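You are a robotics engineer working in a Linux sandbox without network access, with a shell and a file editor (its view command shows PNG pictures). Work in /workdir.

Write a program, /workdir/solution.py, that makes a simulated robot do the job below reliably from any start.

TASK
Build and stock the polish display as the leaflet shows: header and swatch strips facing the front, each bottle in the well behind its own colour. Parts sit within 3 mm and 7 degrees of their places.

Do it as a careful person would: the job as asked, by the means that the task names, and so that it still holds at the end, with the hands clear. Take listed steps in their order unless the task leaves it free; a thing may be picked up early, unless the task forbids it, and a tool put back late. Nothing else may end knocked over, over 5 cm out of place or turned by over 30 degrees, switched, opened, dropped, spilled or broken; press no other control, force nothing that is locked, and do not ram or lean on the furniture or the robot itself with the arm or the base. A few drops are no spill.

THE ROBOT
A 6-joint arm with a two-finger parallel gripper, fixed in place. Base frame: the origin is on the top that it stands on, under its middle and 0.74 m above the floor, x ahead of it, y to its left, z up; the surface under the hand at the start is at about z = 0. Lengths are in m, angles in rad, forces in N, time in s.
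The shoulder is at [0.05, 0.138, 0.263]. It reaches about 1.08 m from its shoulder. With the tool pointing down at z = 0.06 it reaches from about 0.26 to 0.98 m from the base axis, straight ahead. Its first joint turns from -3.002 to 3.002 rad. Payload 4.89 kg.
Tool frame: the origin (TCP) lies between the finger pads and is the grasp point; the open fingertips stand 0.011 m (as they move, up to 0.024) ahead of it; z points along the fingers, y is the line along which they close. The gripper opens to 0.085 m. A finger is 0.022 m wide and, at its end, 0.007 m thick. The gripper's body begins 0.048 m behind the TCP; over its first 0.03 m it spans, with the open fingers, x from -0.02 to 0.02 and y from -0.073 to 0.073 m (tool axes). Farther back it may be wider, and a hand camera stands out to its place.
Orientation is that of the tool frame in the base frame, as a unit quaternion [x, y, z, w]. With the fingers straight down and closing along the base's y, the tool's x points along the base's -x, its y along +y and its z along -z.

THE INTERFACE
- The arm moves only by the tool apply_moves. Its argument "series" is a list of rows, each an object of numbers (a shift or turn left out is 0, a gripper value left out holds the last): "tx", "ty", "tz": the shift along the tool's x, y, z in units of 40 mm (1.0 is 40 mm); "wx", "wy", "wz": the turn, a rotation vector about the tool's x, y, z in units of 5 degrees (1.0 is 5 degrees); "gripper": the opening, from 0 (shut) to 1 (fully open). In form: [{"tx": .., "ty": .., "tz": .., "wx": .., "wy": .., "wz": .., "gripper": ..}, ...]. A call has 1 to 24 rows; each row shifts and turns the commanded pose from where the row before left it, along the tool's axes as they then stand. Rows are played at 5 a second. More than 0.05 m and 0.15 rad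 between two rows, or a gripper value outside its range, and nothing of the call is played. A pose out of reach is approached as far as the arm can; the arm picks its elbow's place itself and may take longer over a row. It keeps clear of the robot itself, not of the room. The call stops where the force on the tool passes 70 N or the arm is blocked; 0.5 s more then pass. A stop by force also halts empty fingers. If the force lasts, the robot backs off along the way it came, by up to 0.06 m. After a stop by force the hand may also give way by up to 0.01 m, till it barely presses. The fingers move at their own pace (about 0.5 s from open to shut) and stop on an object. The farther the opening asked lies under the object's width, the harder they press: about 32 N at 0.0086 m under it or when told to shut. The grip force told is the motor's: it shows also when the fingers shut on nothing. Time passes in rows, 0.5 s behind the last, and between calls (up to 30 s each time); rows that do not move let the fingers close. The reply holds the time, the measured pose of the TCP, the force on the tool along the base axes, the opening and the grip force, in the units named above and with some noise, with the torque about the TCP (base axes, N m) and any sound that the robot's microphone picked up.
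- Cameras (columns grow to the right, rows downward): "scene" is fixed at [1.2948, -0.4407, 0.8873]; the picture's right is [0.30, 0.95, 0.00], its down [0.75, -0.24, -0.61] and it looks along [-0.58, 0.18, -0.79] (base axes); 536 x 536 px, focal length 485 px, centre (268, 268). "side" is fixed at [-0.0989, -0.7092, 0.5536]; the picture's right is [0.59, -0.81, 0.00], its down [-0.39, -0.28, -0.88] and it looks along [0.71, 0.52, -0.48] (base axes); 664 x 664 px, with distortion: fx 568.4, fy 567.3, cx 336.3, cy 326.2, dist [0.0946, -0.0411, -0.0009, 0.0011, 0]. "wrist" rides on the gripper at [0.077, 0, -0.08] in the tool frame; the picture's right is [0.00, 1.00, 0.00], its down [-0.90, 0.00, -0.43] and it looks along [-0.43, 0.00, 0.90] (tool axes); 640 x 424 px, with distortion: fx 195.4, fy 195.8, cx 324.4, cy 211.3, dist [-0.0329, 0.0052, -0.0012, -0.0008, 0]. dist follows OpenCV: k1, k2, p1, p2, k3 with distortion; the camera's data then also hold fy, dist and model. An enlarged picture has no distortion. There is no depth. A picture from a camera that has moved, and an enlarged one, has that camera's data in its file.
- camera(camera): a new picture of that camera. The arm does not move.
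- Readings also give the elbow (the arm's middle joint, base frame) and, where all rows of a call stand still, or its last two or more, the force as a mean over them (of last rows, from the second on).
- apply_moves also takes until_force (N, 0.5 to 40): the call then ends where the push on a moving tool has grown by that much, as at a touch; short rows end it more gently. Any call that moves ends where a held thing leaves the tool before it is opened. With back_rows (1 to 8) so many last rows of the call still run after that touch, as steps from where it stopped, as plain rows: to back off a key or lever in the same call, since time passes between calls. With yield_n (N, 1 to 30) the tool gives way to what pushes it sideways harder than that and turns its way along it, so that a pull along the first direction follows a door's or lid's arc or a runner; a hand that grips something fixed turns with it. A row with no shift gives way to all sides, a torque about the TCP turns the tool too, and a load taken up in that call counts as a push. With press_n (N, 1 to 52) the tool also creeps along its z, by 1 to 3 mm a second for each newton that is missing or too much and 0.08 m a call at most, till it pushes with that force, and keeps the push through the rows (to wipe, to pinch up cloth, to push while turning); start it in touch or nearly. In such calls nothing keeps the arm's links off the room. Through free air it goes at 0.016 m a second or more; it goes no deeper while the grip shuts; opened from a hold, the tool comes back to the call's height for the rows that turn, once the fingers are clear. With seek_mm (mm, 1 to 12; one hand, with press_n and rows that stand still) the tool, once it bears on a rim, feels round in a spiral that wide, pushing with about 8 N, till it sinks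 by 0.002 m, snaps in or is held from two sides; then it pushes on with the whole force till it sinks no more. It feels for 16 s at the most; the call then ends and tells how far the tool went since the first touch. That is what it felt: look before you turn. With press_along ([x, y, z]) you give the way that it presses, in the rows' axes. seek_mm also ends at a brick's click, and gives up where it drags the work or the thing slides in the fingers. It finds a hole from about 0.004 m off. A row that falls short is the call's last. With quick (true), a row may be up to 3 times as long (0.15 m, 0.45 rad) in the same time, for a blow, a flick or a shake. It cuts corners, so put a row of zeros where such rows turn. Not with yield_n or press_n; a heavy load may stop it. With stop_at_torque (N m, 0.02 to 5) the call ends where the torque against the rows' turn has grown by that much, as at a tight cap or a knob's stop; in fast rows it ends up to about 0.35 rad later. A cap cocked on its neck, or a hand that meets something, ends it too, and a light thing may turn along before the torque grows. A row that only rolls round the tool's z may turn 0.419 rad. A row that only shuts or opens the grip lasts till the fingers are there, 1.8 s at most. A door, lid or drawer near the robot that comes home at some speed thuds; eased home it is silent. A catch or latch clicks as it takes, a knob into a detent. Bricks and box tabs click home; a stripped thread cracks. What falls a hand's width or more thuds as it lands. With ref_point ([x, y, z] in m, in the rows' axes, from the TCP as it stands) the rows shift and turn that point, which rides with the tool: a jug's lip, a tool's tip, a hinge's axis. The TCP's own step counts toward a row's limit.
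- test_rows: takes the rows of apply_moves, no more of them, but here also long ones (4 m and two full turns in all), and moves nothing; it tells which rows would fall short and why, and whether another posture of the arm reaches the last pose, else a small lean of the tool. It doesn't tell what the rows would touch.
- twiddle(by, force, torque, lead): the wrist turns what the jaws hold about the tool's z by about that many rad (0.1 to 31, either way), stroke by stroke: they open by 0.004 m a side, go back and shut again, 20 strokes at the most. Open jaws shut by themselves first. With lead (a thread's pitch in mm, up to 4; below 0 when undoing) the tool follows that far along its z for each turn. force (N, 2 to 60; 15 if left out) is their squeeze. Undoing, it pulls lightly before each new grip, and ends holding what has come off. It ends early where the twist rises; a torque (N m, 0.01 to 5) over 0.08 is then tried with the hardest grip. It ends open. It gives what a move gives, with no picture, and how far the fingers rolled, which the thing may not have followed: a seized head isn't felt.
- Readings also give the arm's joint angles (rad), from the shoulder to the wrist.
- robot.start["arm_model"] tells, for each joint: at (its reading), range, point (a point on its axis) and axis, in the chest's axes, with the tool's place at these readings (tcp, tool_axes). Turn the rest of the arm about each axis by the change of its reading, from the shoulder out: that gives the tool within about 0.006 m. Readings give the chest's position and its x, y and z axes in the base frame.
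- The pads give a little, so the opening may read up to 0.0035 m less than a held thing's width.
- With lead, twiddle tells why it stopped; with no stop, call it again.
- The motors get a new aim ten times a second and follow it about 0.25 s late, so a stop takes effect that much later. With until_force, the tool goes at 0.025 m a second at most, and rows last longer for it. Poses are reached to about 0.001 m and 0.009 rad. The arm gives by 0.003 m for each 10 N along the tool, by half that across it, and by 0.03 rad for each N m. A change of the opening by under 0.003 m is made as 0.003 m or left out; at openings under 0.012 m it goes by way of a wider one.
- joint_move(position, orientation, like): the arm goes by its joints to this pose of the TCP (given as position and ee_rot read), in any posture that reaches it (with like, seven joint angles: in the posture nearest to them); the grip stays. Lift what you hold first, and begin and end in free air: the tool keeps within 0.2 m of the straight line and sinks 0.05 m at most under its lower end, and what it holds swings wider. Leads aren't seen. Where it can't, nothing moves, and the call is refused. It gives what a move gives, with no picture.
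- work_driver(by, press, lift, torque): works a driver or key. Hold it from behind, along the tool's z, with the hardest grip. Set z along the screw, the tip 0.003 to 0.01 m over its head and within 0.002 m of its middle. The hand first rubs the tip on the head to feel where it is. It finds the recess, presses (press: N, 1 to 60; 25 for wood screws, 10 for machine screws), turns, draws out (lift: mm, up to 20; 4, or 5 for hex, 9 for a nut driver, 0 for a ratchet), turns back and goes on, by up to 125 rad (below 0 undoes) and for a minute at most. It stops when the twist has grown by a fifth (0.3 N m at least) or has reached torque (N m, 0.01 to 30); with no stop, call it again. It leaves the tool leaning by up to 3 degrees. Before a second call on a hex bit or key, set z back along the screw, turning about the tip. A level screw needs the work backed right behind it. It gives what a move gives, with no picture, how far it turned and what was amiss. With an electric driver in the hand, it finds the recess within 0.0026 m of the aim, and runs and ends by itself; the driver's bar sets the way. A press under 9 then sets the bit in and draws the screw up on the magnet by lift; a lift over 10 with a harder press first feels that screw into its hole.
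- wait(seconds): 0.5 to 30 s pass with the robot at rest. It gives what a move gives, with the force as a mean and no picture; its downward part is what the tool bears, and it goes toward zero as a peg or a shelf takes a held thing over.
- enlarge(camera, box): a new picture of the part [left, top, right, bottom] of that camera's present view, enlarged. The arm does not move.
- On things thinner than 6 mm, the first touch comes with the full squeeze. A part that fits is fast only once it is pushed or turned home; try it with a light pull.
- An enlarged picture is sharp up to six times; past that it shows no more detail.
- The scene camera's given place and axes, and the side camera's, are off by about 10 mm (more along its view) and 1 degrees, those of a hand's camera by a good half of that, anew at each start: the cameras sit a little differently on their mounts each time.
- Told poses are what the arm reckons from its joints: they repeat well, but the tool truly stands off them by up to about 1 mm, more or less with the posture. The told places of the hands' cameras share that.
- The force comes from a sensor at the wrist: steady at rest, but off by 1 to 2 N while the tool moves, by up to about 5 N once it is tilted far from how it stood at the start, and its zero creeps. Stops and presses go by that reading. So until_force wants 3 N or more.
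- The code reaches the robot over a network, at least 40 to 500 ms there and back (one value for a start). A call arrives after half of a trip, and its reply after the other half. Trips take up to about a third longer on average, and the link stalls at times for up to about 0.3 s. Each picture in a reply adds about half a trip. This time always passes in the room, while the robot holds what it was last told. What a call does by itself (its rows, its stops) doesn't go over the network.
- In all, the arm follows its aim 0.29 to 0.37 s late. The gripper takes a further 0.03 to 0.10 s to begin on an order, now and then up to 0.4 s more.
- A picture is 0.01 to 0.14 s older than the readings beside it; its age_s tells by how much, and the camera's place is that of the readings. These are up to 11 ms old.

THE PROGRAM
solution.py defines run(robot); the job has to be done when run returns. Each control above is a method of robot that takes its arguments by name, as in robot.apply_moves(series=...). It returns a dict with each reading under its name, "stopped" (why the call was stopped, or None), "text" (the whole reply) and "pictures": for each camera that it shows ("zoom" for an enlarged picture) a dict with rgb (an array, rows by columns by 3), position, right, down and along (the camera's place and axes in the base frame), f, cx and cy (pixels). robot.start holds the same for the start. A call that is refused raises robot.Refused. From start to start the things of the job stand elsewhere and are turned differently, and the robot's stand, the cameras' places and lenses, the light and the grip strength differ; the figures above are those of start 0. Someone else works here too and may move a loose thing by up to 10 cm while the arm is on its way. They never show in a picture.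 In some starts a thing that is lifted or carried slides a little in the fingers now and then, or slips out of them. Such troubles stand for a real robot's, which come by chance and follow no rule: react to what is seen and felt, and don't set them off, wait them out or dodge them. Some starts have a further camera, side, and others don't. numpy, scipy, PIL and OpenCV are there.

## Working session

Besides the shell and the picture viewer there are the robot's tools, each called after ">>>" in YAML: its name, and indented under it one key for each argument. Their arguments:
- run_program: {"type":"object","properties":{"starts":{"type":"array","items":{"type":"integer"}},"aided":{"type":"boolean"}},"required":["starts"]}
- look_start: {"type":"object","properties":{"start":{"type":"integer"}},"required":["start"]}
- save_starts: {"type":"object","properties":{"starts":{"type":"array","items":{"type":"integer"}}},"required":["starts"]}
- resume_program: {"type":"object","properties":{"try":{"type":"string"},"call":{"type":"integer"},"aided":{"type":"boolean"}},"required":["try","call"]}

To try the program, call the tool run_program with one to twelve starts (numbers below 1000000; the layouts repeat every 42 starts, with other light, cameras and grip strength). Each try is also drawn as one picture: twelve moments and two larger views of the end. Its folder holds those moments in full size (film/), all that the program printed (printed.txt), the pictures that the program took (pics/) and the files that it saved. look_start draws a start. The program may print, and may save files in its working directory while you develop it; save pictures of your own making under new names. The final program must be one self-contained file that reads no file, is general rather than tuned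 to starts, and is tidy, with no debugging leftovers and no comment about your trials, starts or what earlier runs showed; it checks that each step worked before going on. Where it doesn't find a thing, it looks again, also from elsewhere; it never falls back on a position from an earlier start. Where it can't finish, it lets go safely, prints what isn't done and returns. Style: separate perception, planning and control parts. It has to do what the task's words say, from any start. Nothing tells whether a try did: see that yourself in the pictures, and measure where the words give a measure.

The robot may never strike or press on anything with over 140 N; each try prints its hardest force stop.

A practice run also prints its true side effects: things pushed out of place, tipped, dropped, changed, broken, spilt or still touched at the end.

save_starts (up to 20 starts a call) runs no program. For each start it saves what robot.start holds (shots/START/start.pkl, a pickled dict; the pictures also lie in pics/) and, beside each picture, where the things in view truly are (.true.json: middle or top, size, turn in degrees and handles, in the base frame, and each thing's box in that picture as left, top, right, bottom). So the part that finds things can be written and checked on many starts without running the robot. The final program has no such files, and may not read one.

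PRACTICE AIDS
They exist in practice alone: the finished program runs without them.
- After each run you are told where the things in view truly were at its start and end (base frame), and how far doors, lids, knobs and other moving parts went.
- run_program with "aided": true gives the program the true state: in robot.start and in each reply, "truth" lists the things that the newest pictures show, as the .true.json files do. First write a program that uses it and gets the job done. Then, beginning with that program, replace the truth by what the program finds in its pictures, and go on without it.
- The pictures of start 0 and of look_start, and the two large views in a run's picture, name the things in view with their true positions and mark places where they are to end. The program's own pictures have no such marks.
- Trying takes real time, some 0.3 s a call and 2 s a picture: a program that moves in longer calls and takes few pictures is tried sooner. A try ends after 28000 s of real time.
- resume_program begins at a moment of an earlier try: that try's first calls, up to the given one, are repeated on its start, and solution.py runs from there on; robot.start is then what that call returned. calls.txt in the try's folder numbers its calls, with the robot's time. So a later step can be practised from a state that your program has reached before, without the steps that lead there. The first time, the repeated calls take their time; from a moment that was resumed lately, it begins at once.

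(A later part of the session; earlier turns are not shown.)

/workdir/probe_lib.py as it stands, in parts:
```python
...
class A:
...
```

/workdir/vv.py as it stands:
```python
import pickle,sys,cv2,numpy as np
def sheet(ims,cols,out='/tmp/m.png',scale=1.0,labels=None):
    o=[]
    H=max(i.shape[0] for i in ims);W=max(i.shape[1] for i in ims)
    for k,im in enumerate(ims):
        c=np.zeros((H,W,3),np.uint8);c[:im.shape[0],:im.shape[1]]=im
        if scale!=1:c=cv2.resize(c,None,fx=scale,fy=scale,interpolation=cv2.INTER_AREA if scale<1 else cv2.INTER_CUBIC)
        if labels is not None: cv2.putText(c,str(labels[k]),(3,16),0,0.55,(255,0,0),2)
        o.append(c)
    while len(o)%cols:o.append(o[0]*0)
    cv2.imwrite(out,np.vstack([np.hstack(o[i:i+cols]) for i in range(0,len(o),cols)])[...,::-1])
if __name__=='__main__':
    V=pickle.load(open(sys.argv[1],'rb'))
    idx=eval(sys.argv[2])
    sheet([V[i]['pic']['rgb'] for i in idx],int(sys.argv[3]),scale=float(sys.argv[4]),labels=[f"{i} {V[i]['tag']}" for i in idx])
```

>>> run_program:
  starts: [0]

```text
start 0: the program ran to its end; ended at 315 s after 284 calls; force stops 0; side effects: none; picture: runs/009_start0/film.png
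truly, at the start (base frame, m): display base middle [0.625, -0.099, 0.01], turned 8.0 degrees; stepped side middle [0.914, -0.127, 0.061], turned 4.0 degrees; display tier middle [0.977, -0.327, 0.023], turned 4.0 degrees; stepped side middle [1.017, -0.174, 0.061], turned 4.0 degrees; display tier middle [0.972, -0.244, 0.023], turned 4.0 degrees; header panel middle [0.96, -0.071, 0.065], turned 4.0 degrees; red lacquer bottle middle [0.212, -0.064, 0.042], turned 1.0 degrees; pink lacquer bottle middle [0.362, -0.079, 0.042], turned 131.0 degrees; orange lacquer bottle middle [0.296, -0.278, 0.042], turned 1.0 degrees; yellow lacquer bottle middle [0.216, -0.208, 0.042], turned 1.0 degrees; cream swatch strip middle [0.633, -0.254, 0.017], turned -1.0 degrees; purple lacquer bottle middle [0.374, -0.276, 0.042], turned 1.0 degrees; blue lacquer bottle middle [0.294, -0.206, 0.042], turned 1.0 degrees; teal lacquer bottle middle [0.214, -0.136, 0.042], turned 1.0 degrees; green lacquer bottle middle [0.292, -0.134, 0.042], turned 1.0 degrees; silver swatch strip middle [0.631, -0.322, 0.017], turned -1.0 degrees
truly, at the end (base frame, m): display base middle [0.625, -0.099, 0.01], turned 8.0 degrees; stepped side middle [0.914, -0.127, 0.061], turned 4.0 degrees; display tier middle [0.977, -0.327, 0.023], turned 4.0 degrees; stepped side middle [1.017, -0.174, 0.061], turned 4.0 degrees; display tier middle [0.972, -0.244, 0.023], turned 4.0 degrees; header panel middle [0.96, -0.071, 0.065], turned 4.0 degrees; red lacquer bottle middle [0.212, -0.064, 0.042], turned 1.0 degrees; pink lacquer bottle middle [0.362, -0.079, 0.042], turned 131.0 degrees; orange lacquer bottle middle [0.296, -0.278, 0.042], turned 1.0 degrees; yellow lacquer bottle middle [0.216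, -0.208, 0.042], turned 1.0 degrees; cream swatch strip middle [0.633, -0.254, 0.017], turned -1.0 degrees; purple lacquer bottle middle [0.374, -0.276, 0.042], turned 1.0 degrees; blue lacquer bottle middle [0.294, -0.206, 0.042], turned 1.0 degrees; teal lacquer bottle middle [0.214, -0.136, 0.042], turned 1.0 degrees; green lacquer bottle middle [0.292, -0.134, 0.042], turned 1.0 degrees; silver swatch strip middle [0.631, -0.322, 0.017], turned -1.0 degrees
 err [-0.6  0.   0.4] [-0.06 -0.05 -0.22] [-0.382, 0.166, 0.0, 1.698, 1.754, 1.709, -0.895] [1.0, 0.5, 1.3]
 err [ 0.2 -0.5 -0.4] [-0.    0.16  0.16] [-1.225, 0.424, 0.0, 1.564, 1.988, 1.573, 0.344] [1.1, 0.9, -0.1]
```

```bash
cd /workdir; D=$(ls -d runs/* | tail -1); python3 - <<E
import pickle,numpy as np,cv2
out=pickle.load(open('$D/lat.pkl','rb'))
im=np.full((500,1500,3),255,np.uint8)
for j,L in enumerate(out):
    off=(L[:,3:6]-L[:,:3]).mean(0);print(off,(L[:,3:6]-L[:,:3]).std(0),(L[:,6:]-L[:,3:6]).std(0))
    print(np.sort(L[:,5]).round(1))
    for l in L:
        a=(l[:2]*80*[1,-1]+[250+500*j,250]).astype(int);b=((l[3:5]-off[:2])*80*[1,-1]+[250+500*j,250]).astype(int)
        cv2.line(im,tuple(a.tolist()),tuple(b.tolist()),(200,200,200),1);cv2.circle(im,tuple(b.tolist()),3,(0,0,255),-1)
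cv2.imwrite('/tmp/m.png',im[:,:1000])
E
```

```text
[ 579.69324252 -100.23884704  320.15103895] [0.33770974 0.35735698 0.34385674] [0.05192223 0.09218438 0.04288095]
[318.6 318.7 318.7 319.  319.2 319.3 319.3 319.3 319.3 319.3 319.3 319.4
 319.4 319.4 319.5 319.5 319.5 319.5 319.5 319.6 319.6 319.7 319.7 319.7
 319.7 319.8 319.9 320.  320.2 320.2 320.2 320.2 320.2 320.2 320.3 320.3
 320.3 320.3 320.3 320.3 320.3 320.4 320.5 320.5 320.5 320.5 320.5 320.5
 320.6 320.6 320.6 320.7 320.7 320.7 320.9 320.9 321.  321.  321.  321.1
 321.1 321.2 321.2 321.2 321.3 321.3 321.3 321.4 321.5 321.6]
[ 400.78288405 -550.34800791  249.79552039] [0.28768759 0.25438275 0.31711703] [0.07773582 0.07165678 0.08853686]
[248.5 248.5 248.5 248.5 248.6 248.7 248.7 248.8 248.8 248.8 248.9 249.
 249.1 249.2 249.3 249.3 249.4 249.4 249.4 249.4 249.4 249.5 249.5 249.5
 249.6 249.6 249.6 249.6 249.6 249.6 249.7 249.7 249.7 249.7 249.7 249.8
 250.  250.1 250.1 250.1 250.1 250.2 250.2 250.2 250.2 250.3 250.3 250.3
 250.3 250.4 250.4 250.4 250.4 250.4 250.4 250.5 250.5 250.5 250.5 250.6
 250.6 250.6 250.6 250.6 250.7 250.7 251.  251.  251.1 251.1]
```

View /tmp/m.png

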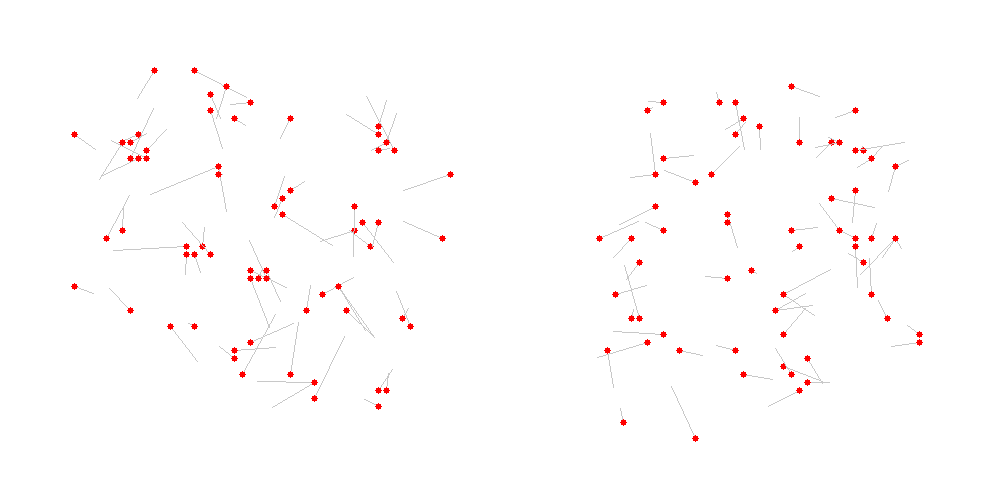

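```bash
cd /workdir; cat > meas.py <<'E'
import pickle,numpy as np,cv2
from scipy.spatial.transform import Rotation as Rot
from scipy.optimize import least_squares
V=pickle.load(open('runs/007_start0/views.pkl','rb'))
def campose(p,m):
    R=np.array([p['right'],p['down'],p['along']]).T
    U,_,W=np.linalg.svd(R);R=U@W
    return p['position']+R@m[:3], R@Rot.from_rotvec(m[3:6]).as_matrix()
def proj(p,P,m):
    c,R=campose(p,m);q=(P-c)@R
    return q[...,:2]/q[...,2:]*p['f']+[p['cx']-.5,p['cy']-.5]
def ortho(p,m,o,ex,ey,xr,yr,res):
    xs=np.arange(xr[0],xr[1],res);ys=np.arange(yr[1],yr[0],-res)
    X,Y=np.meshgrid(xs,ys)
    uv=proj(p,np.array(o)+X[...,None]*ex+Y[...,None]*ey,m).astype(np.float32)
    return cv2.remap(p['rgb'],uv[...,0],uv[...,1],cv2.INTER_CUBIC)
def grid(im,xr,yr,res,step=0.01,gamma=1):
    im=(255*(im/255.)**gamma).astype(np.uint8)
    for x in np.arange(np.ceil(xr[0]/step),xr[1]/step):
        u=int(round((x*step-xr[0])/res));im[::4,u:u+1]=(0,255,0);cv2.putText(im,str(int(round(x*step*1000))),(u-10,12),0,0.4,(255,0,0),1)
    for y in np.arange(np.ceil(yr[0]/step),yr[1]/step):
        v=int(round((yr[1]-y*step)/res));im[v:v+1,::4]=(0,255,0);cv2.putText(im,str(int(round(y*step*1000))),(0,v+4),0,0.4,(255,0,0),1)
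    return im
if __name__=='__main__':
    sift=cv2.SIFT_create(3000,contrastThreshold=0.01)
    idx=[i for i,v in enumerate(V) if v['tag'] in('base','baseq','strips')]
    F={i:sift.detectAndCompute(cv2.cvtColor(V[i]['pic']['rgb'],cv2.COLOR_RGB2GRAY),None) for i in idx}
    M=[]
    def epi(m,i,j,a,b):
        out=[]
        def rays(i,a):
            p=V[i]['pic'];c,R=campose(p,m)
            d=np.c_[(a-[p['cx']-.5,p['cy']-.5])/p['f'],np.ones(len(a))]@R.T
            return c,d/np.linalg.norm(d,axis=1,keepdims=True)
        c1,d1=rays(i,a);c2,d2=rays(j,b);n=np.cross(d1,d2);n/=np.linalg.norm(n,axis=1,keepdims=True)
        return n@(c2-c1)
    for i in idx:
        for j in idx:
            if j<=i or np.linalg.norm(V[i]['pic']['position']-V[j]['pic']['position'])<0.01:continue
            mm=cv2.BFMatcher().knnMatch(F[i][1],F[j][1],k=2)
            g=[x for x,y in mm if x.distance<0.6*y.distance]
            if len(g)<8:continue
            a=np.array([F[i][0][x.queryIdx].pt for x in g]);b=np.array([F[j][0][x.trainIdx].pt for x in g])
            M.append((i,j,a,b))
    print(len(M),sum(len(x[2]) for x in M))
E
python3 meas.py; python3 - <<'E'
from meas import *
m=np.zeros(6)
R=Rot.from_euler('z',8,degrees=True).as_matrix()
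xr=(-.14,.14);yr=(-.11,.11);res=0.00025
im=grid(ortho(V[24]['pic'],m,[0.625,-0.099,0.02],R[:,0],R[:,1],xr,yr,res),xr,yr,res,gamma=0.5)
cv2.imwrite('/tmp/m.png',im[...,::-1])
E
```

```text
89 1553
```

View /tmp/m.png

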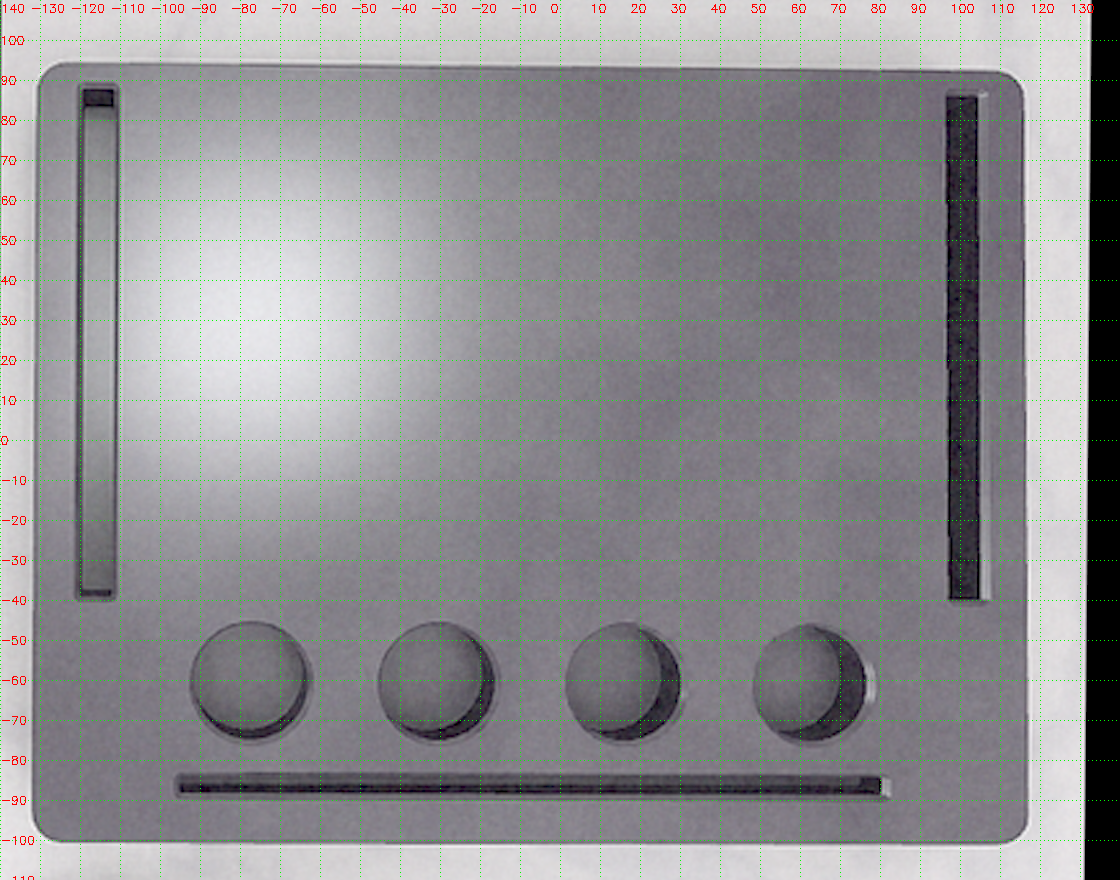

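```bash
mkdir -p /workdir/src; cd /workdir; cat > src/10_geometry.py <<'E'
# ----------------------------------------------------------------------------
# Geometry: poses are 4 x 4 matrices, lengths in m, angles in degrees
# ----------------------------------------------------------------------------
X, Y, Z = np.eye(3)


def pose(xyz=(0, 0, 0), yaw=0.0, pitch=0.0, roll=0.0):
    T = np.eye(4)
    T[:3, :3] = Rotation.from_euler("ZYX", [yaw, pitch, roll], degrees=True).as_matrix()
    T[:3, 3] = xyz
    return T


def frame(R, origin):
    T = np.eye(4)
    T[:3, :3] = R
    T[:3, 3] = origin
    return T


def twist(v):
    """Pose from a shift and a rotation vector (rad)."""
    return frame(cv2.Rodrigues(np.array(v[3:6], float))[0], v[:3])


def inv(T):
    return frame(T[:3, :3].T, -T[:3, :3].T @ T[:3, 3])


def apply(T, points):
    return np.asarray(points, float) @ T[:3, :3].T + T[:3, 3]


def shifted(T, by):
    return frame(T[:3, :3], T[:3, 3] + by)


def raised(T, by):
    return shifted(T, Z * by)


def rotvec(R):
    return Rotation.from_matrix(R).as_rotvec()


def yaw_of(T):
    return np.degrees(np.arctan2(T[1, 0], T[0, 0]))


def lean_of(T):
    return np.degrees(np.arccos(np.clip(T[2, 2], -1, 1)))


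def wrap(angle):
    return (angle + 180.0) % 360.0 - 180.0


def unit(v):
    return v / np.maximum(np.linalg.norm(v, axis=-1, keepdims=True), 1e-12)


def apart(A, B):
    """Distance and angle between two poses."""
    return (np.linalg.norm(A[:3, 3] - B[:3, 3]),
            np.degrees(np.linalg.norm(rotvec(A[:3, :3].T @ B[:3, :3]))))


def box(x, y, z):
    """Box as its two corners, from its three ranges in mm."""
    return np.array([x, y, z], float).T / 1000


def corners(b):
    return np.array([[b[i, 0], b[j, 1], b[k, 2]] for i in (0, 1) for j in (0, 1) for k in (0, 1)])


def rays_hit(eye, points, boxes):
    """Which of the segments from eye to the points pass through one of the boxes."""
    d = points - eye
    d = np.where(np.abs(d) < 1e-9, 1e-9, d)[:, None]
    a, b = (boxes[:, 0] - eye) / d, (boxes[:, 1] - eye) / d
    near, far = np.minimum(a, b).max(2), np.maximum(a, b).min(2)
    return ((near < far) & (near < 1) & (far > 0)).any(1)
E
cat > fitdev.py <<'E'
import numpy as np,cv2,pickle
from scipy.spatial.transform import Rotation
exec(open('/workdir/src/10_geometry.py').read())
OFF=[0.5]
class View:
    def __init__(s,p):
        R=np.array([p['right'],p['down'],p['along']]).T;U,_,W=np.linalg.svd(R)
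        s.told=frame(U@W,p['position']);s.f=p['f'];s.c=np.array([p['cx'],p['cy']]);s.rgb=p['rgb']
        s.img=cv2.GaussianBlur(np.sqrt(p['rgb'].astype(np.float32)/255+0.01),(0,0),0.7)
    def proj(s,C,P):
        q=(P-C[:3,3])@C[:3,:3];return q[:,:2]/q[:,2:]*s.f+s.c-OFF[0]
def outline(poly,step=4.0,trim=2.0):
    P=[];T=[]
    poly=np.array(poly,float)
    for a,b in zip(poly,np.roll(poly,-1,0)):
        L=np.linalg.norm(b-a);t=(b-a)/L
        tr=min(trim,L*0.35)
        n=max(2,int(round(L/step/2))*2)
        n=NS.setdefault((KEY[0],len(P)),n)
        for u in np.linspace(tr,L-tr,n):P.append(a+t*u);T.append(t)
    KEY[0]+=1
    return np.array(P),np.array(T)
NS={};KEY=[0]
def rect(x0,x1,y0,y1):return [(x0,y0),(x1,y0),(x1,y1),(x0,y1)]
def circle(x,y,r,n=24):
    a=np.arange(n)*2*np.pi/n
    return np.c_[x+r*np.cos(a),y+r*np.sin(a)],np.c_[-np.sin(a),np.cos(a)]
def rim(PT,z,hole):
    P,T=PT;n=len(P);sg=-1 if hole else 1
    return np.c_[P/1000,np.full(n,z/1000),T,np.zeros(n),np.tile(Z,(n,1)),sg*T[:,1],-sg*T[:,0],np.zeros(n),np.full(n,hole),np.zeros(n)]
def search(v,uv,nrm,R):
    s=np.arange(-R-1,R+1.01,0.5);tg=np.c_[-nrm[:,1],nrm[:,0]]
    pr=0
    for k in(-2,-1,0,1,2):
        g=(uv[:,None]+s[None,:,None]*nrm[:,None]+k*tg[:,None]).astype(np.float32)
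        pr=pr+cv2.remap(v.img,g[...,0],g[...,1],cv2.INTER_LINEAR)/5
    g=np.linalg.norm(pr[:,2:]-pr[:,:-2],axis=2);s=s[1:-1]
    w=g[:,1:-1]*((g[:,1:-1]>=g[:,2:])&(g[:,1:-1]>g[:,:-2]))*np.exp(-0.5*(s[1:-1]/(0.7*R))**2)
    k=w.argmax(1)+1;i=np.arange(len(k));a,b,c=g[i,k-1],g[i,k],g[i,k+1]
    return s[k]+0.5*np.clip(0.5*(a-c)/np.minimum(a-2*b+c,-1e-9),-1,1),b*(w.max(1)>0)
def fit(views,model,x0,free,radii,prior={},verbose=True):
    """model(x)-> list of (T,edges,boxes), mount ; x dict"""
    x=dict(x0)
    def ev(x):
        KEY[0]=0;return model(x)
    for rad in radii:
        bodies,m=ev(x);obs=[]
        for vi,v in enumerate(views):
            C=v.told@twist(m)
            for bi,(T,E,B) in enumerate(bodies):
                eye=apply(inv(T),C[:3,3]);d=unit(eye-E[:,:3])
                f1=(d*E[:,6:9]).sum(1);f2=(d*E[:,9:12]).sum(1)
                ok=((f1>0.03)&((f2<0)|(E[:,12]>0)))|((f2>0.03)&(f1<0))
                fc=f1+f2
                use2=np.where((f1>0)&(f2>0),True,np.where(f1>0,fc>0,fc<0))
                off=-np.where(use2[:,None],E[:,6:9],E[:,9:12])
                P=apply(T,E[:,:3]+off*E[:,13:14])
                for T2,_,B2 in bodies:
                    if B2 is not None: ok&=~rays_hit(apply(inv(T2),C[:3,3]),apply(inv(T2),P+unit(C[:3,3]-P)*0.002),B2)
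                uv=v.proj(C,P);t=v.proj(C,P+E[:,3:6]@T[:3,:3].T*1e-3)-uv
                dist=(P-C[:3,3])@C[:3,2]
                R=max(2.0,rad*v.f/np.median(np.abs(dist)))
                ok&=(dist>0)&(uv>4).all(1)&(uv<np.array(v.rgb.shape[1::-1])-5).all(1)
                if ok.sum()<5:continue
                t=unit(t);n=np.c_[-t[:,1],t[:,0]]
                s,g=search(v,uv[ok],n[ok],R)
                i=np.where(ok)[0]
                obs.append((vi,bi,i,uv[ok]+s[:,None]*n[ok],n[ok],np.clip((g-0.012)/0.05,0,1),dist[ok]/v.f,off[ok]))
        def res(x):
            bodies,m=ev(x);o=[]
            for vi,bi,i,q,n,w,sc,off in obs:
                v=views[vi];T,E,_=bodies[bi]
                o.append(((v.proj(v.told@twist(m),apply(T,E[i,:3]+off*E[i,13:14]))-q)*n).sum(1)*sc*1000)
            return np.concatenate(o)
        W=np.concatenate([o[5] for o in obs])
        r=res(x);J=[]
        for k in free:
            y=dict(x);y[k]+=1e-3;J.append((res(y)-r)/1e-3)
        J=np.array(J).T;dx=np.zeros(len(free))
        for it in range(8):
            rr=r+J@dx;w=W/(1+(rr/max(0.2,rad*1000*0.25))**2)**2
            H=J.T@(J*w[:,None])+1e-6*np.eye(len(free));g=J.T@(w*rr)
            for k,(mu,sg) in prior.items():
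                j=free.index(k);H[j,j]+=(1/sg)**2;g[j]+=(x[k]+dx[j]-mu)/sg**2
            dx-=np.linalg.solve(H,g)
        for k,d in zip(free,dx):x[k]+=d
        if verbose:print(rad,len(r),'med',np.median(np.abs(rr[W>0.5])).round(3),'in',(np.abs(rr[W>.5])<0.4).mean().round(2))
    return x,obs,res
def mount(x):return np.array([x['mx'],x['my'],x['mz'],0,0,0])/1000+np.r_[0,0,0,np.radians([x['rx'],x['ry'],x['rz']])]
def draw(views,obs,vi,model,x,scale=2):
    v=views[vi];im=cv2.resize((255*(v.rgb/255.)**0.7).astype(np.uint8),None,fx=scale,fy=scale,interpolation=cv2.INTER_CUBIC)
    KEY[0]=0;bodies,m=model(x)
    for o in obs:
        if o[0]!=vi:continue
        T,E,_=bodies[o[1]];uv=v.proj(v.told@twist(m),apply(T,E[o[2],:3]+o[7]*E[o[2],13:14]))
        for p in uv:cv2.circle(im,tuple(((p+.5)*scale*16-8).astype(int).tolist()),16,(0,255,0),-1,cv2.LINE_AA,4)
    return im
def show(x,keys=None):print({k:round(float(v),2) for k,v in x.items() if keys is None or k in keys})
E
cat > cal0.py <<'E'
from fitdev import *
from vv import sheet
V=pickle.load(open('runs/007_start0/views.pkl','rb'))
idx=[i for i,v in enumerate(V) if v['tag'] in('base','baseq')]
views=[View(V[i]['pic']) for i in idx]
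def model(x,inner=True):
    OFF[0]=x['off']
    E=[rim(outline(rect(-x['W']/2,x['W']/2,-x['D']/2,x['D']/2),5,9),20-x['c0'],0)]
    if inner:
        z=20-x['c']
        for s in(-1,1):E.append(rim(outline(rect(s*x['sx']-x['sw']/2,s*x['sx']+x['sw']/2,x['sy']-x['sl']/2,x['sy']+x['sl']/2)),z,1))
        E.append(rim(outline(rect(-x['gl']/2,x['gl']/2,x['gy']-x['gw']/2,x['gy']+x['gw']/2)),z,1))
        for k in range(4):E.append(rim(circle((k-1.5)*x['wp'],x['wy'],x['wr']),z,1))
    return [(pose(np.array([x['x'],x['y'],x['z']])/1000,x['yaw'],x['pitch'],x['roll']),np.vstack(E),None)],mount(x)
x=dict(x=625,y=-99,z=0,yaw=8,pitch=0,roll=0,mx=0,my=0,mz=0,rx=0,ry=0,rz=0,W=256,D=200,c0=1,c=1.2,sx=112,sw=9,sy=28,sl=131,gl=181,gy=-86,gw=5,wp=48,wy=-59,wr=14.7,off=0.5)
M=['mx','my','mz','rx','ry','rz']
x,obs,res=fit(views,lambda x:model(x,False),x,['x','y','yaw']+M,[0.015,0.01,0.006,0.003,0.002],{k:(0,20) for k in M});show(x)
NS.clear()
G=['sx','sw','sy','sl','gl','gy','gw','wp','wy','wr']
x,obs,res=fit(views,model,x,G,[0.003,0.002,0.001]);show(x)
x,obs,res=fit(views,model,x,['x','y','yaw']+M+G+['c'],[0.001,0.001]);show(x)
pickle.dump(x,open('x0.pkl','wb'))
sheet([draw(views,obs,i,model,x,1.5) for i in(1,2,9,23)],2)
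y,obs,res=fit(views,model,x,['x','y','z','yaw','pitch','roll','W','D','off']+M+G+['c'],[0.001,0.001]);show(y)
# per-view offsets
for i,v in enumerate(views):
    if V[idx[i]]['tag']=='base':
        y,_,_=fit([v],model,x,['x','y','z','yaw'],[0.001,0.001],verbose=False);print(i,[round(y[k]-x[k],2) for k in['x','y','z','yaw']])
E
python3 cal0.py
```

```text
0.015 2209 med 0.433 in 0.46
0.01 2311 med 0.246 in 0.64
0.006 2325 med 0.154 in 0.82
0.003 2416 med 0.132 in 0.87
0.002 2422 med 0.124 in 0.91
{'x': 625.41, 'y': -98.69, 'z': 0.0, 'yaw': 7.43, 'pitch': 0.0, 'roll': 0.0, 'mx': -1.71, 'my': -4.12, 'mz': -4.58, 'rx': 0.24, 'ry': -0.63, 'rz': 0.3, 'W': 256.0, 'D': 200.0, 'c0': 1.0, 'c': 1.2, 'sx': 112.0, 'sw': 9.0, 'sy': 28.0, 'sl': 131.0, 'gl': 181.0, 'gy': -86.0, 'gw': 5.0, 'wp': 48.0, 'wy': -59.0, 'wr': 14.7, 'off': 0.5}
0.003 7207 med 0.177 in 0.77
0.002 7211 med 0.146 in 0.84
0.001 7211 med 0.134 in 0.87
{'x': 625.41, 'y': -98.69, 'z': 0.0, 'yaw': 7.43, 'pitch': 0.0, 'roll': 0.0, 'mx': -1.71, 'my': -4.12, 'mz': -4.58, 'rx': 0.24, 'ry': -0.63, 'rz': 0.3, 'W': 256.0, 'D': 200.0, 'c0': 1.0, 'c': 1.2, 'sx': 111.53, 'sw': 9.38, 'sy': 27.96, 'sl': 130.63, 'gl': 180.79, 'gy': -84.59, 'gw': 5.44, 'wp': 47.75, 'wy': -58.45, 'wr': 15.17, 'off': 0.5}
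0.001 7212 med 0.13 in 0.86
0.001 7208 med 0.131 in 0.87
{'x': 625.41, 'y': -98.67, 'z': 0.0, 'yaw': 7.3, 'pitch': 0.0, 'roll': 0.0, 'mx': -1.47, 'my': -4.14, 'mz': -4.57, 'rx': 0.24, 'ry': -0.72, 'rz': 0.4, 'W': 256.0, 'D': 200.0, 'c0': 1.0, 'c': 1.03, 'sx': 111.46, 'sw': 9.38, 'sy': 27.94, 'sl': 130.54, 'gl': 180.7, 'gy': -84.54, 'gw': 5.44, 'wp': 47.73, 'wy': -58.42, 'wr': 15.16, 'off': 0.5}
0.001 7207 med 0.127 in 0.87
0.001 7205 med 0.126 in 0.87
{'x': 625.43, 'y': -98.66, 'z': -0.4, 'yaw': 7.34, 'pitch': 0.04, 'roll': -0.04, 'mx': -1.51, 'my': -4.29, 'mz': -4.27, 'rx': 0.24, 'ry': -0.7, 'rz': 0.36, 'W': 256.06, 'D': 200.1, 'c0': 1.0, 'c': 0.6, 'sx': 111.33, 'sw': 9.36, 'sy': 27.89, 'sl': 130.38, 'gl': 180.42, 'gy': -84.42, 'gw': 5.42, 'wp': 47.66, 'wy': -58.34, 'wr': 15.13, 'off': 0.54}
0 [np.float64(-0.08), np.float64(-0.27), np.float64(-0.16), np.float64(-0.0)]
5 [np.float64(0.24), np.float64(0.05), np.float64(0.13), np.float64(0.05)]
6 [np.float64(0.06), np.float64(0.05), np.float64(-0.17), np.float64(-0.01)]
7 [np.float64(0.08), np.float64(0.13), np.float64(0.01), np.float64(-0.0)]
12 [np.float64(0.08), np.float64(-0.16), np.float64(-0.06), np.float64(-0.03)]
13 [np.float64(0.08), np.float64(0.06), np.float64(0.05), np.float64(-0.05)]
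18 [np.float64(-0.35), np.float64(-0.05), np.float64(0.22), np.float64(0.01)]
19 [np.float64(-0.01), np.float64(0.0), np.float64(-0.13), np.float64(0.04)]
24 [np.float64(0.16), np.float64(-0.01), np.float64(-0.37), np.float64(-0.01)]
25 [np.float64(-0.11), np.float64(0.01), np.float64(0.06), np.float64(0.08)]
```

View /tmp/m.png

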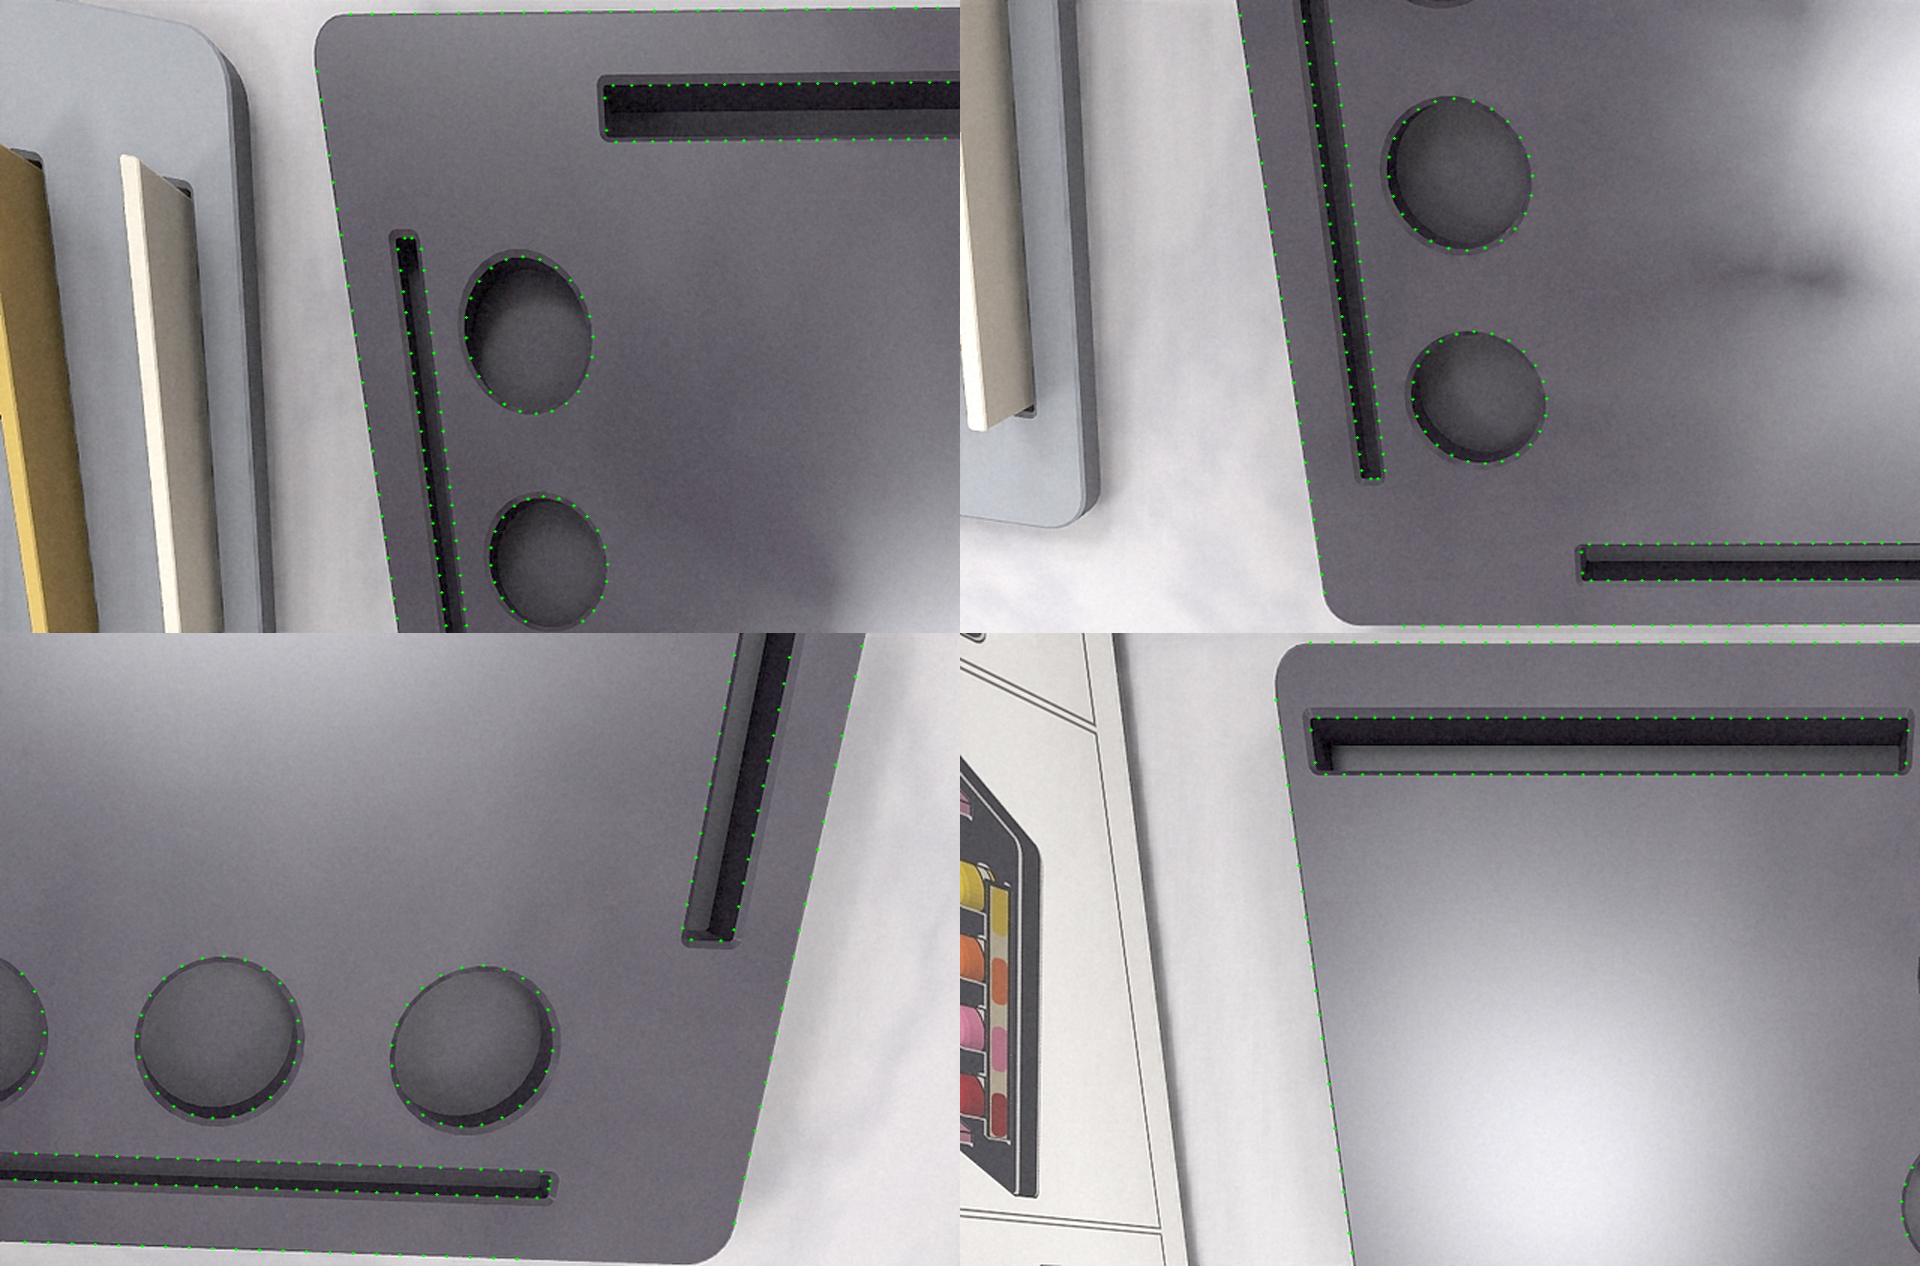

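```bash
cd /workdir; cat > epi.py <<'E'
from fitdev import *
from scipy.signal import find_peaks
def epi(views,T,m,org,across,along,L,rng,out):
    """edge position across vs tan(view angle); all in the body frame, mm"""
    im=np.full((700,1400,3),255,np.uint8)
    org=np.array(org)/1000
    s=np.arange(rng[0],rng[1],0.05)
    up=np.cross(across,along)
    for v in views:
        C=v.told@twist(m);eye=apply(inv(T),C[:3,3])
        if (eye-org)@up<0:up=-up
        for l0 in np.arange(-L,L,20):
            P=org+s[None,:,None]*across/1000+(l0+np.arange(0,20,1.))[:,None,None]*along/1000
            uv=v.proj(C,apply(T,P.reshape(-1,3))).reshape(P.shape[0],-1,2).astype(np.float32)
            if uv.min()<2 or uv[...,0].max()>637 or uv[...,1].max()>419:continue
            pr=cv2.remap(v.rgb.astype(np.float32),uv[...,0],uv[...,1],cv2.INTER_CUBIC).mean(0)
            pr=cv2.GaussianBlur(pr,(1,0),0,sigmaY=3)
            g=np.linalg.norm(np.gradient(pr,axis=0),axis=1)/(pr.mean(1)+40)
            k,_=find_peaks(g,height=0.004,prominence=0.003)
            for j in k:
                d=org+s[j]*across/1000-eye;t=(d@across)/-(d@up)
                cv2.circle(im,(int((s[j]-rng[0])/(rng[1]-rng[0])*1400),int(350-t*350)),int(2+min(4,g[j]*60)),(0,0,255) if np.gradient(pr.mean(1))[j]>0 else (255,0,0),1)
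    for x in range(int(rng[0]),int(rng[1])+1):
        u=int((x-rng[0])/(rng[1]-rng[0])*1400);im[::3,u:u+1]=150;cv2.putText(im,str(x),(u-8,12),0,0.4,(0,0,0),1)
    for t in(-.5,0,.5):im[int(350-t*350),::3]=100
    cv2.imwrite(out,im)
if __name__=='__main__':
    V=pickle.load(open('runs/007_start0/views.pkl','rb'));x=pickle.load(open('x0.pkl','rb'))
    views=[View(v['pic']) for v in V if v['tag'] in('base','baseq')]
    T=pose(np.array([x['x'],x['y'],x['z']])/1000,x['yaw'])
    epi(views,T,mount(x),[0,28,20],X,Y,50,(102,132),'/tmp/m.png')
E
python3 epi.py
```

```text
(no output)
```

View /tmp/m.png

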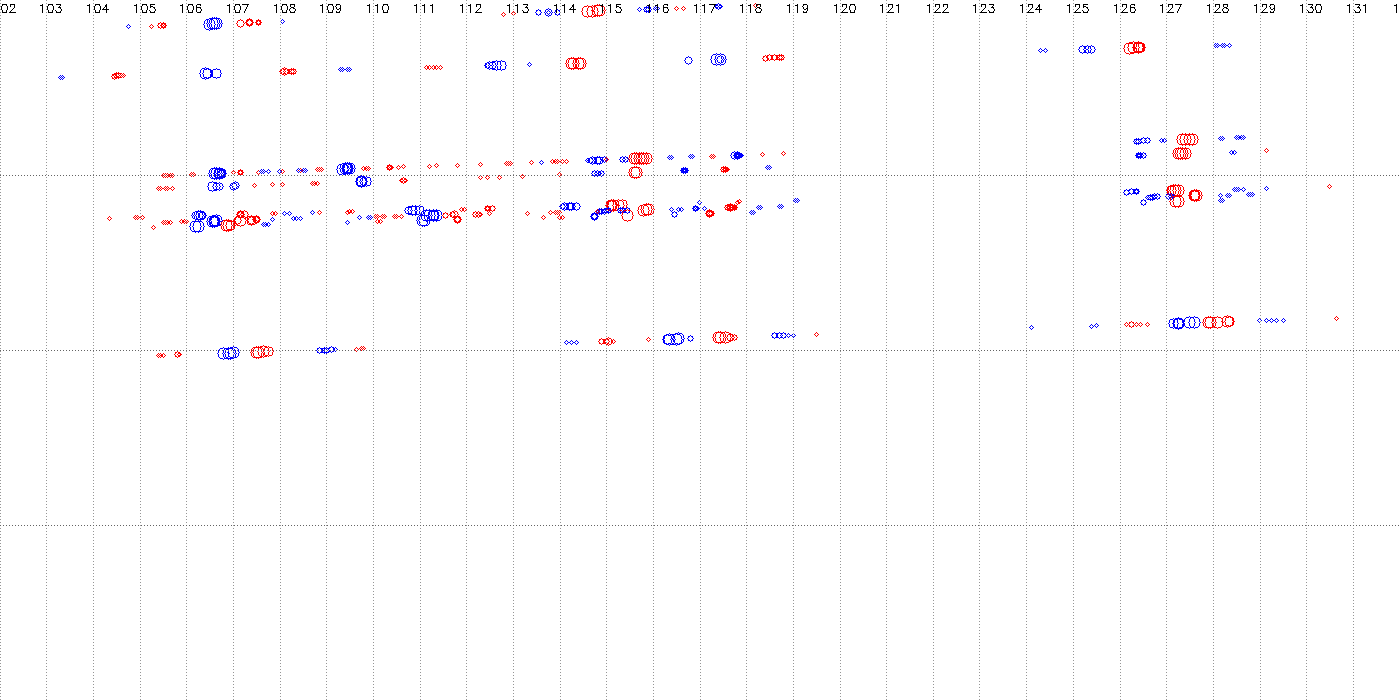

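```bash
cd /workdir; python3 - <<'E'
s=open('fitdev.py').read()
s=s.replace("np.sqrt(p['rgb'].astype(np.float32)/255+0.01)","p['rgb'].astype(np.float32)/255")
s=s.replace("def rim(PT,z,hole):","def rim(PT,z,hole,w=0,d=0):").replace("np.full(n,hole),np.zeros(n)]","np.full(n,hole),np.full(n,d/1000),np.full(n,w/1000)]")
s=s.replace("g=np.linalg.norm(pr[:,2:]-pr[:,:-2],axis=2);s=s[1:-1]","g=np.linalg.norm(pr[:,2:]-pr[:,:-2],axis=2)/(2*np.sqrt(pr.mean((1,2))+0.02))[:,None];s=s[1:-1]")
s=s.replace("fc=f1+f2","fc=f1*E[:,14]+f2*E[:,13]")
s=s.replace("off=-np.where(use2[:,None],E[:,6:9],E[:,9:12])\n                P=apply(T,E[:,:3]+off*E[:,13:14])","off=use2\n                P=apply(T,vert(E,off))")
s=s.replace("E[i,:3]+off*E[i,13:14]","vert(E[i],off)").replace("E[o[2],:3]+o[7]*E[o[2],13:14]","vert(E[o[2]],o[7])")
s+="\ndef vert(E,use2):return E[:,:3]-np.where(use2[:,None],E[:,6:9]*E[:,13:14],E[:,9:12]*E[:,14:15])\n"
open('fitdev.py','w').write(s)
s=open('cal0.py').read()
s=s.replace("20-x['c0'],0)","20,0,x['c0'],x['c0'])").replace("z=20-x['c']","z=20").replace(",z,1))",",z,1,x['cw'],x['c']))").replace("c=1.2,","c=2,cw=1,").replace("['c']","['c']").replace("G+['c']","G+['c','cw']").replace("sw=9,","sw=9.4,").replace("[0.001,0.001])","[0.001,0.001,0.001,0.001])").replace("'W','D','off'","'W','D','c0','off'")
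s=s.replace("fit(views,model,x,['x','y','z','yaw','pitch','roll','W','D','c0','off']","fit(views,model,x,['x','y','z','yaw','pitch','roll','W','D','off']")
open('cal0.py','w').write(s)
E
python3 cal0.py | grep -v ' med '
```

```text
{'x': 625.41, 'y': -98.69, 'z': 0.0, 'yaw': 7.42, 'pitch': 0.0, 'roll': 0.0, 'mx': -1.71, 'my': -4.13, 'mz': -4.55, 'rx': 0.25, 'ry': -0.63, 'rz': 0.31, 'W': 256.0, 'D': 200.0, 'c0': 1.0, 'c': 2.0, 'cw': 1.0, 'sx': 112.0, 'sw': 9.4, 'sy': 28.0, 'sl': 131.0, 'gl': 181.0, 'gy': -86.0, 'gw': 5.0, 'wp': 48.0, 'wy': -59.0, 'wr': 14.7, 'off': 0.5}
{'x': 625.41, 'y': -98.69, 'z': 0.0, 'yaw': 7.42, 'pitch': 0.0, 'roll': 0.0, 'mx': -1.71, 'my': -4.13, 'mz': -4.55, 'rx': 0.25, 'ry': -0.63, 'rz': 0.31, 'W': 256.0, 'D': 200.0, 'c0': 1.0, 'c': 2.0, 'cw': 1.0, 'sx': 111.87, 'sw': 9.45, 'sy': 28.02, 'sl': 131.08, 'gl': 181.29, 'gy': -84.86, 'gw': 5.48, 'wp': 47.88, 'wy': -58.64, 'wr': 15.23, 'off': 0.5}
{'x': 625.41, 'y': -98.67, 'z': 0.0, 'yaw': 7.28, 'pitch': 0.0, 'roll': 0.0, 'mx': -1.56, 'my': -4.11, 'mz': -4.52, 'rx': 0.25, 'ry': -0.71, 'rz': 0.41, 'W': 256.0, 'D': 200.0, 'c0': 1.0, 'c': 1.57, 'cw': 0.09, 'sx': 111.44, 'sw': 9.92, 'sy': 27.97, 'sl': 130.84, 'gl': 181.0, 'gy': -84.5, 'gw': 5.9, 'wp': 47.72, 'wy': -58.46, 'wr': 15.31, 'off': 0.5}
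{'x': 625.44, 'y': -98.67, 'z': -0.25, 'yaw': 7.32, 'pitch': 0.06, 'roll': -0.02, 'mx': -1.61, 'my': -4.37, 'mz': -4.07, 'rx': 0.24, 'ry': -0.69, 'rz': 0.38, 'W': 255.72, 'D': 199.85, 'c0': 1.0, 'c': 1.51, 'cw': 0.01, 'sx': 111.3, 'sw': 9.97, 'sy': 27.93, 'sl': 130.67, 'gl': 180.79, 'gy': -84.38, 'gw': 5.95, 'wp': 47.64, 'wy': -58.36, 'wr': 15.33, 'off': 0.55}
0 [np.float64(-0.06), np.float64(-0.29), np.float64(-0.19), np.float64(0.0)]
5 [np.float64(0.22), np.float64(0.05), np.float64(0.22), np.float64(0.05)]
6 [np.float64(0.01), np.float64(-0.03), np.float64(-0.46), np.float64(-0.0)]
7 [np.float64(0.08), np.float64(0.11), np.float64(0.01), np.float64(-0.0)]
12 [np.float64(0.04), np.float64(0.02), np.float64(-0.05), np.float64(0.01)]
13 [np.float64(0.06), np.float64(0.03), np.float64(0.1), np.float64(-0.04)]
18 [np.float64(-0.36), np.float64(-0.07), np.float64(0.2), np.float64(0.01)]
19 [np.float64(-0.04), np.float64(-0.0), np.float64(-0.13), np.float64(0.04)]
24 [np.float64(0.19), np.float64(0.02), np.float64(-0.29), np.float64(-0.06)]
25 [np.float64(0.09), np.float64(0.04), np.float64(0.17), np.float64(0.09)]
```

```bash
cd /workdir; cat > o2.py <<'E'
from meas import *
from fitdev import mount
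x=pickle.load(open('x0.pkl','rb'));m=mount(x)
R=Rot.from_euler('z',4,degrees=True).as_matrix()
res=0.00025
xr=(-.135,.135);yr=(-.035,.035)
a=grid(ortho(V[39]['pic'],m,[0.972,-0.244,0.03],R[:,0],R[:,1],xr,yr,res),xr,yr,res,gamma=1.5)
yr=(0.0,.13)
b=grid(ortho(V[63]['pic'],m,np.array([0.96,-0.071,0.004])-R[:,1]*0.002,R[:,0],np.array([0,0,1]),xr,yr,res),xr,yr,res,gamma=.7)
xr=(-.075,.075);yr=(0,.125);res=0.00018
c=[grid(ortho(V[i]['pic'],m,np.array(o)-R[:,1]*0.004,R[:,0],np.array([0,0,1]),xr,yr,res),xr,yr,res) for i,o in[(58,[0.914,-0.127,0.004]),(61,[0.914,-0.127,0.004])]]
c=np.hstack(c)
im=np.zeros((a.shape[0]+b.shape[0]+c.shape[0],c.shape[1],3),np.uint8)
y=0
for k in(a,b,c):im[y:y+k.shape[0],:k.shape[1]]=k;y+=k.shape[0]
cv2.imwrite('/tmp/m.png',im[...,::-1])
E
python3 o2.py
```

```text
(no output)
```

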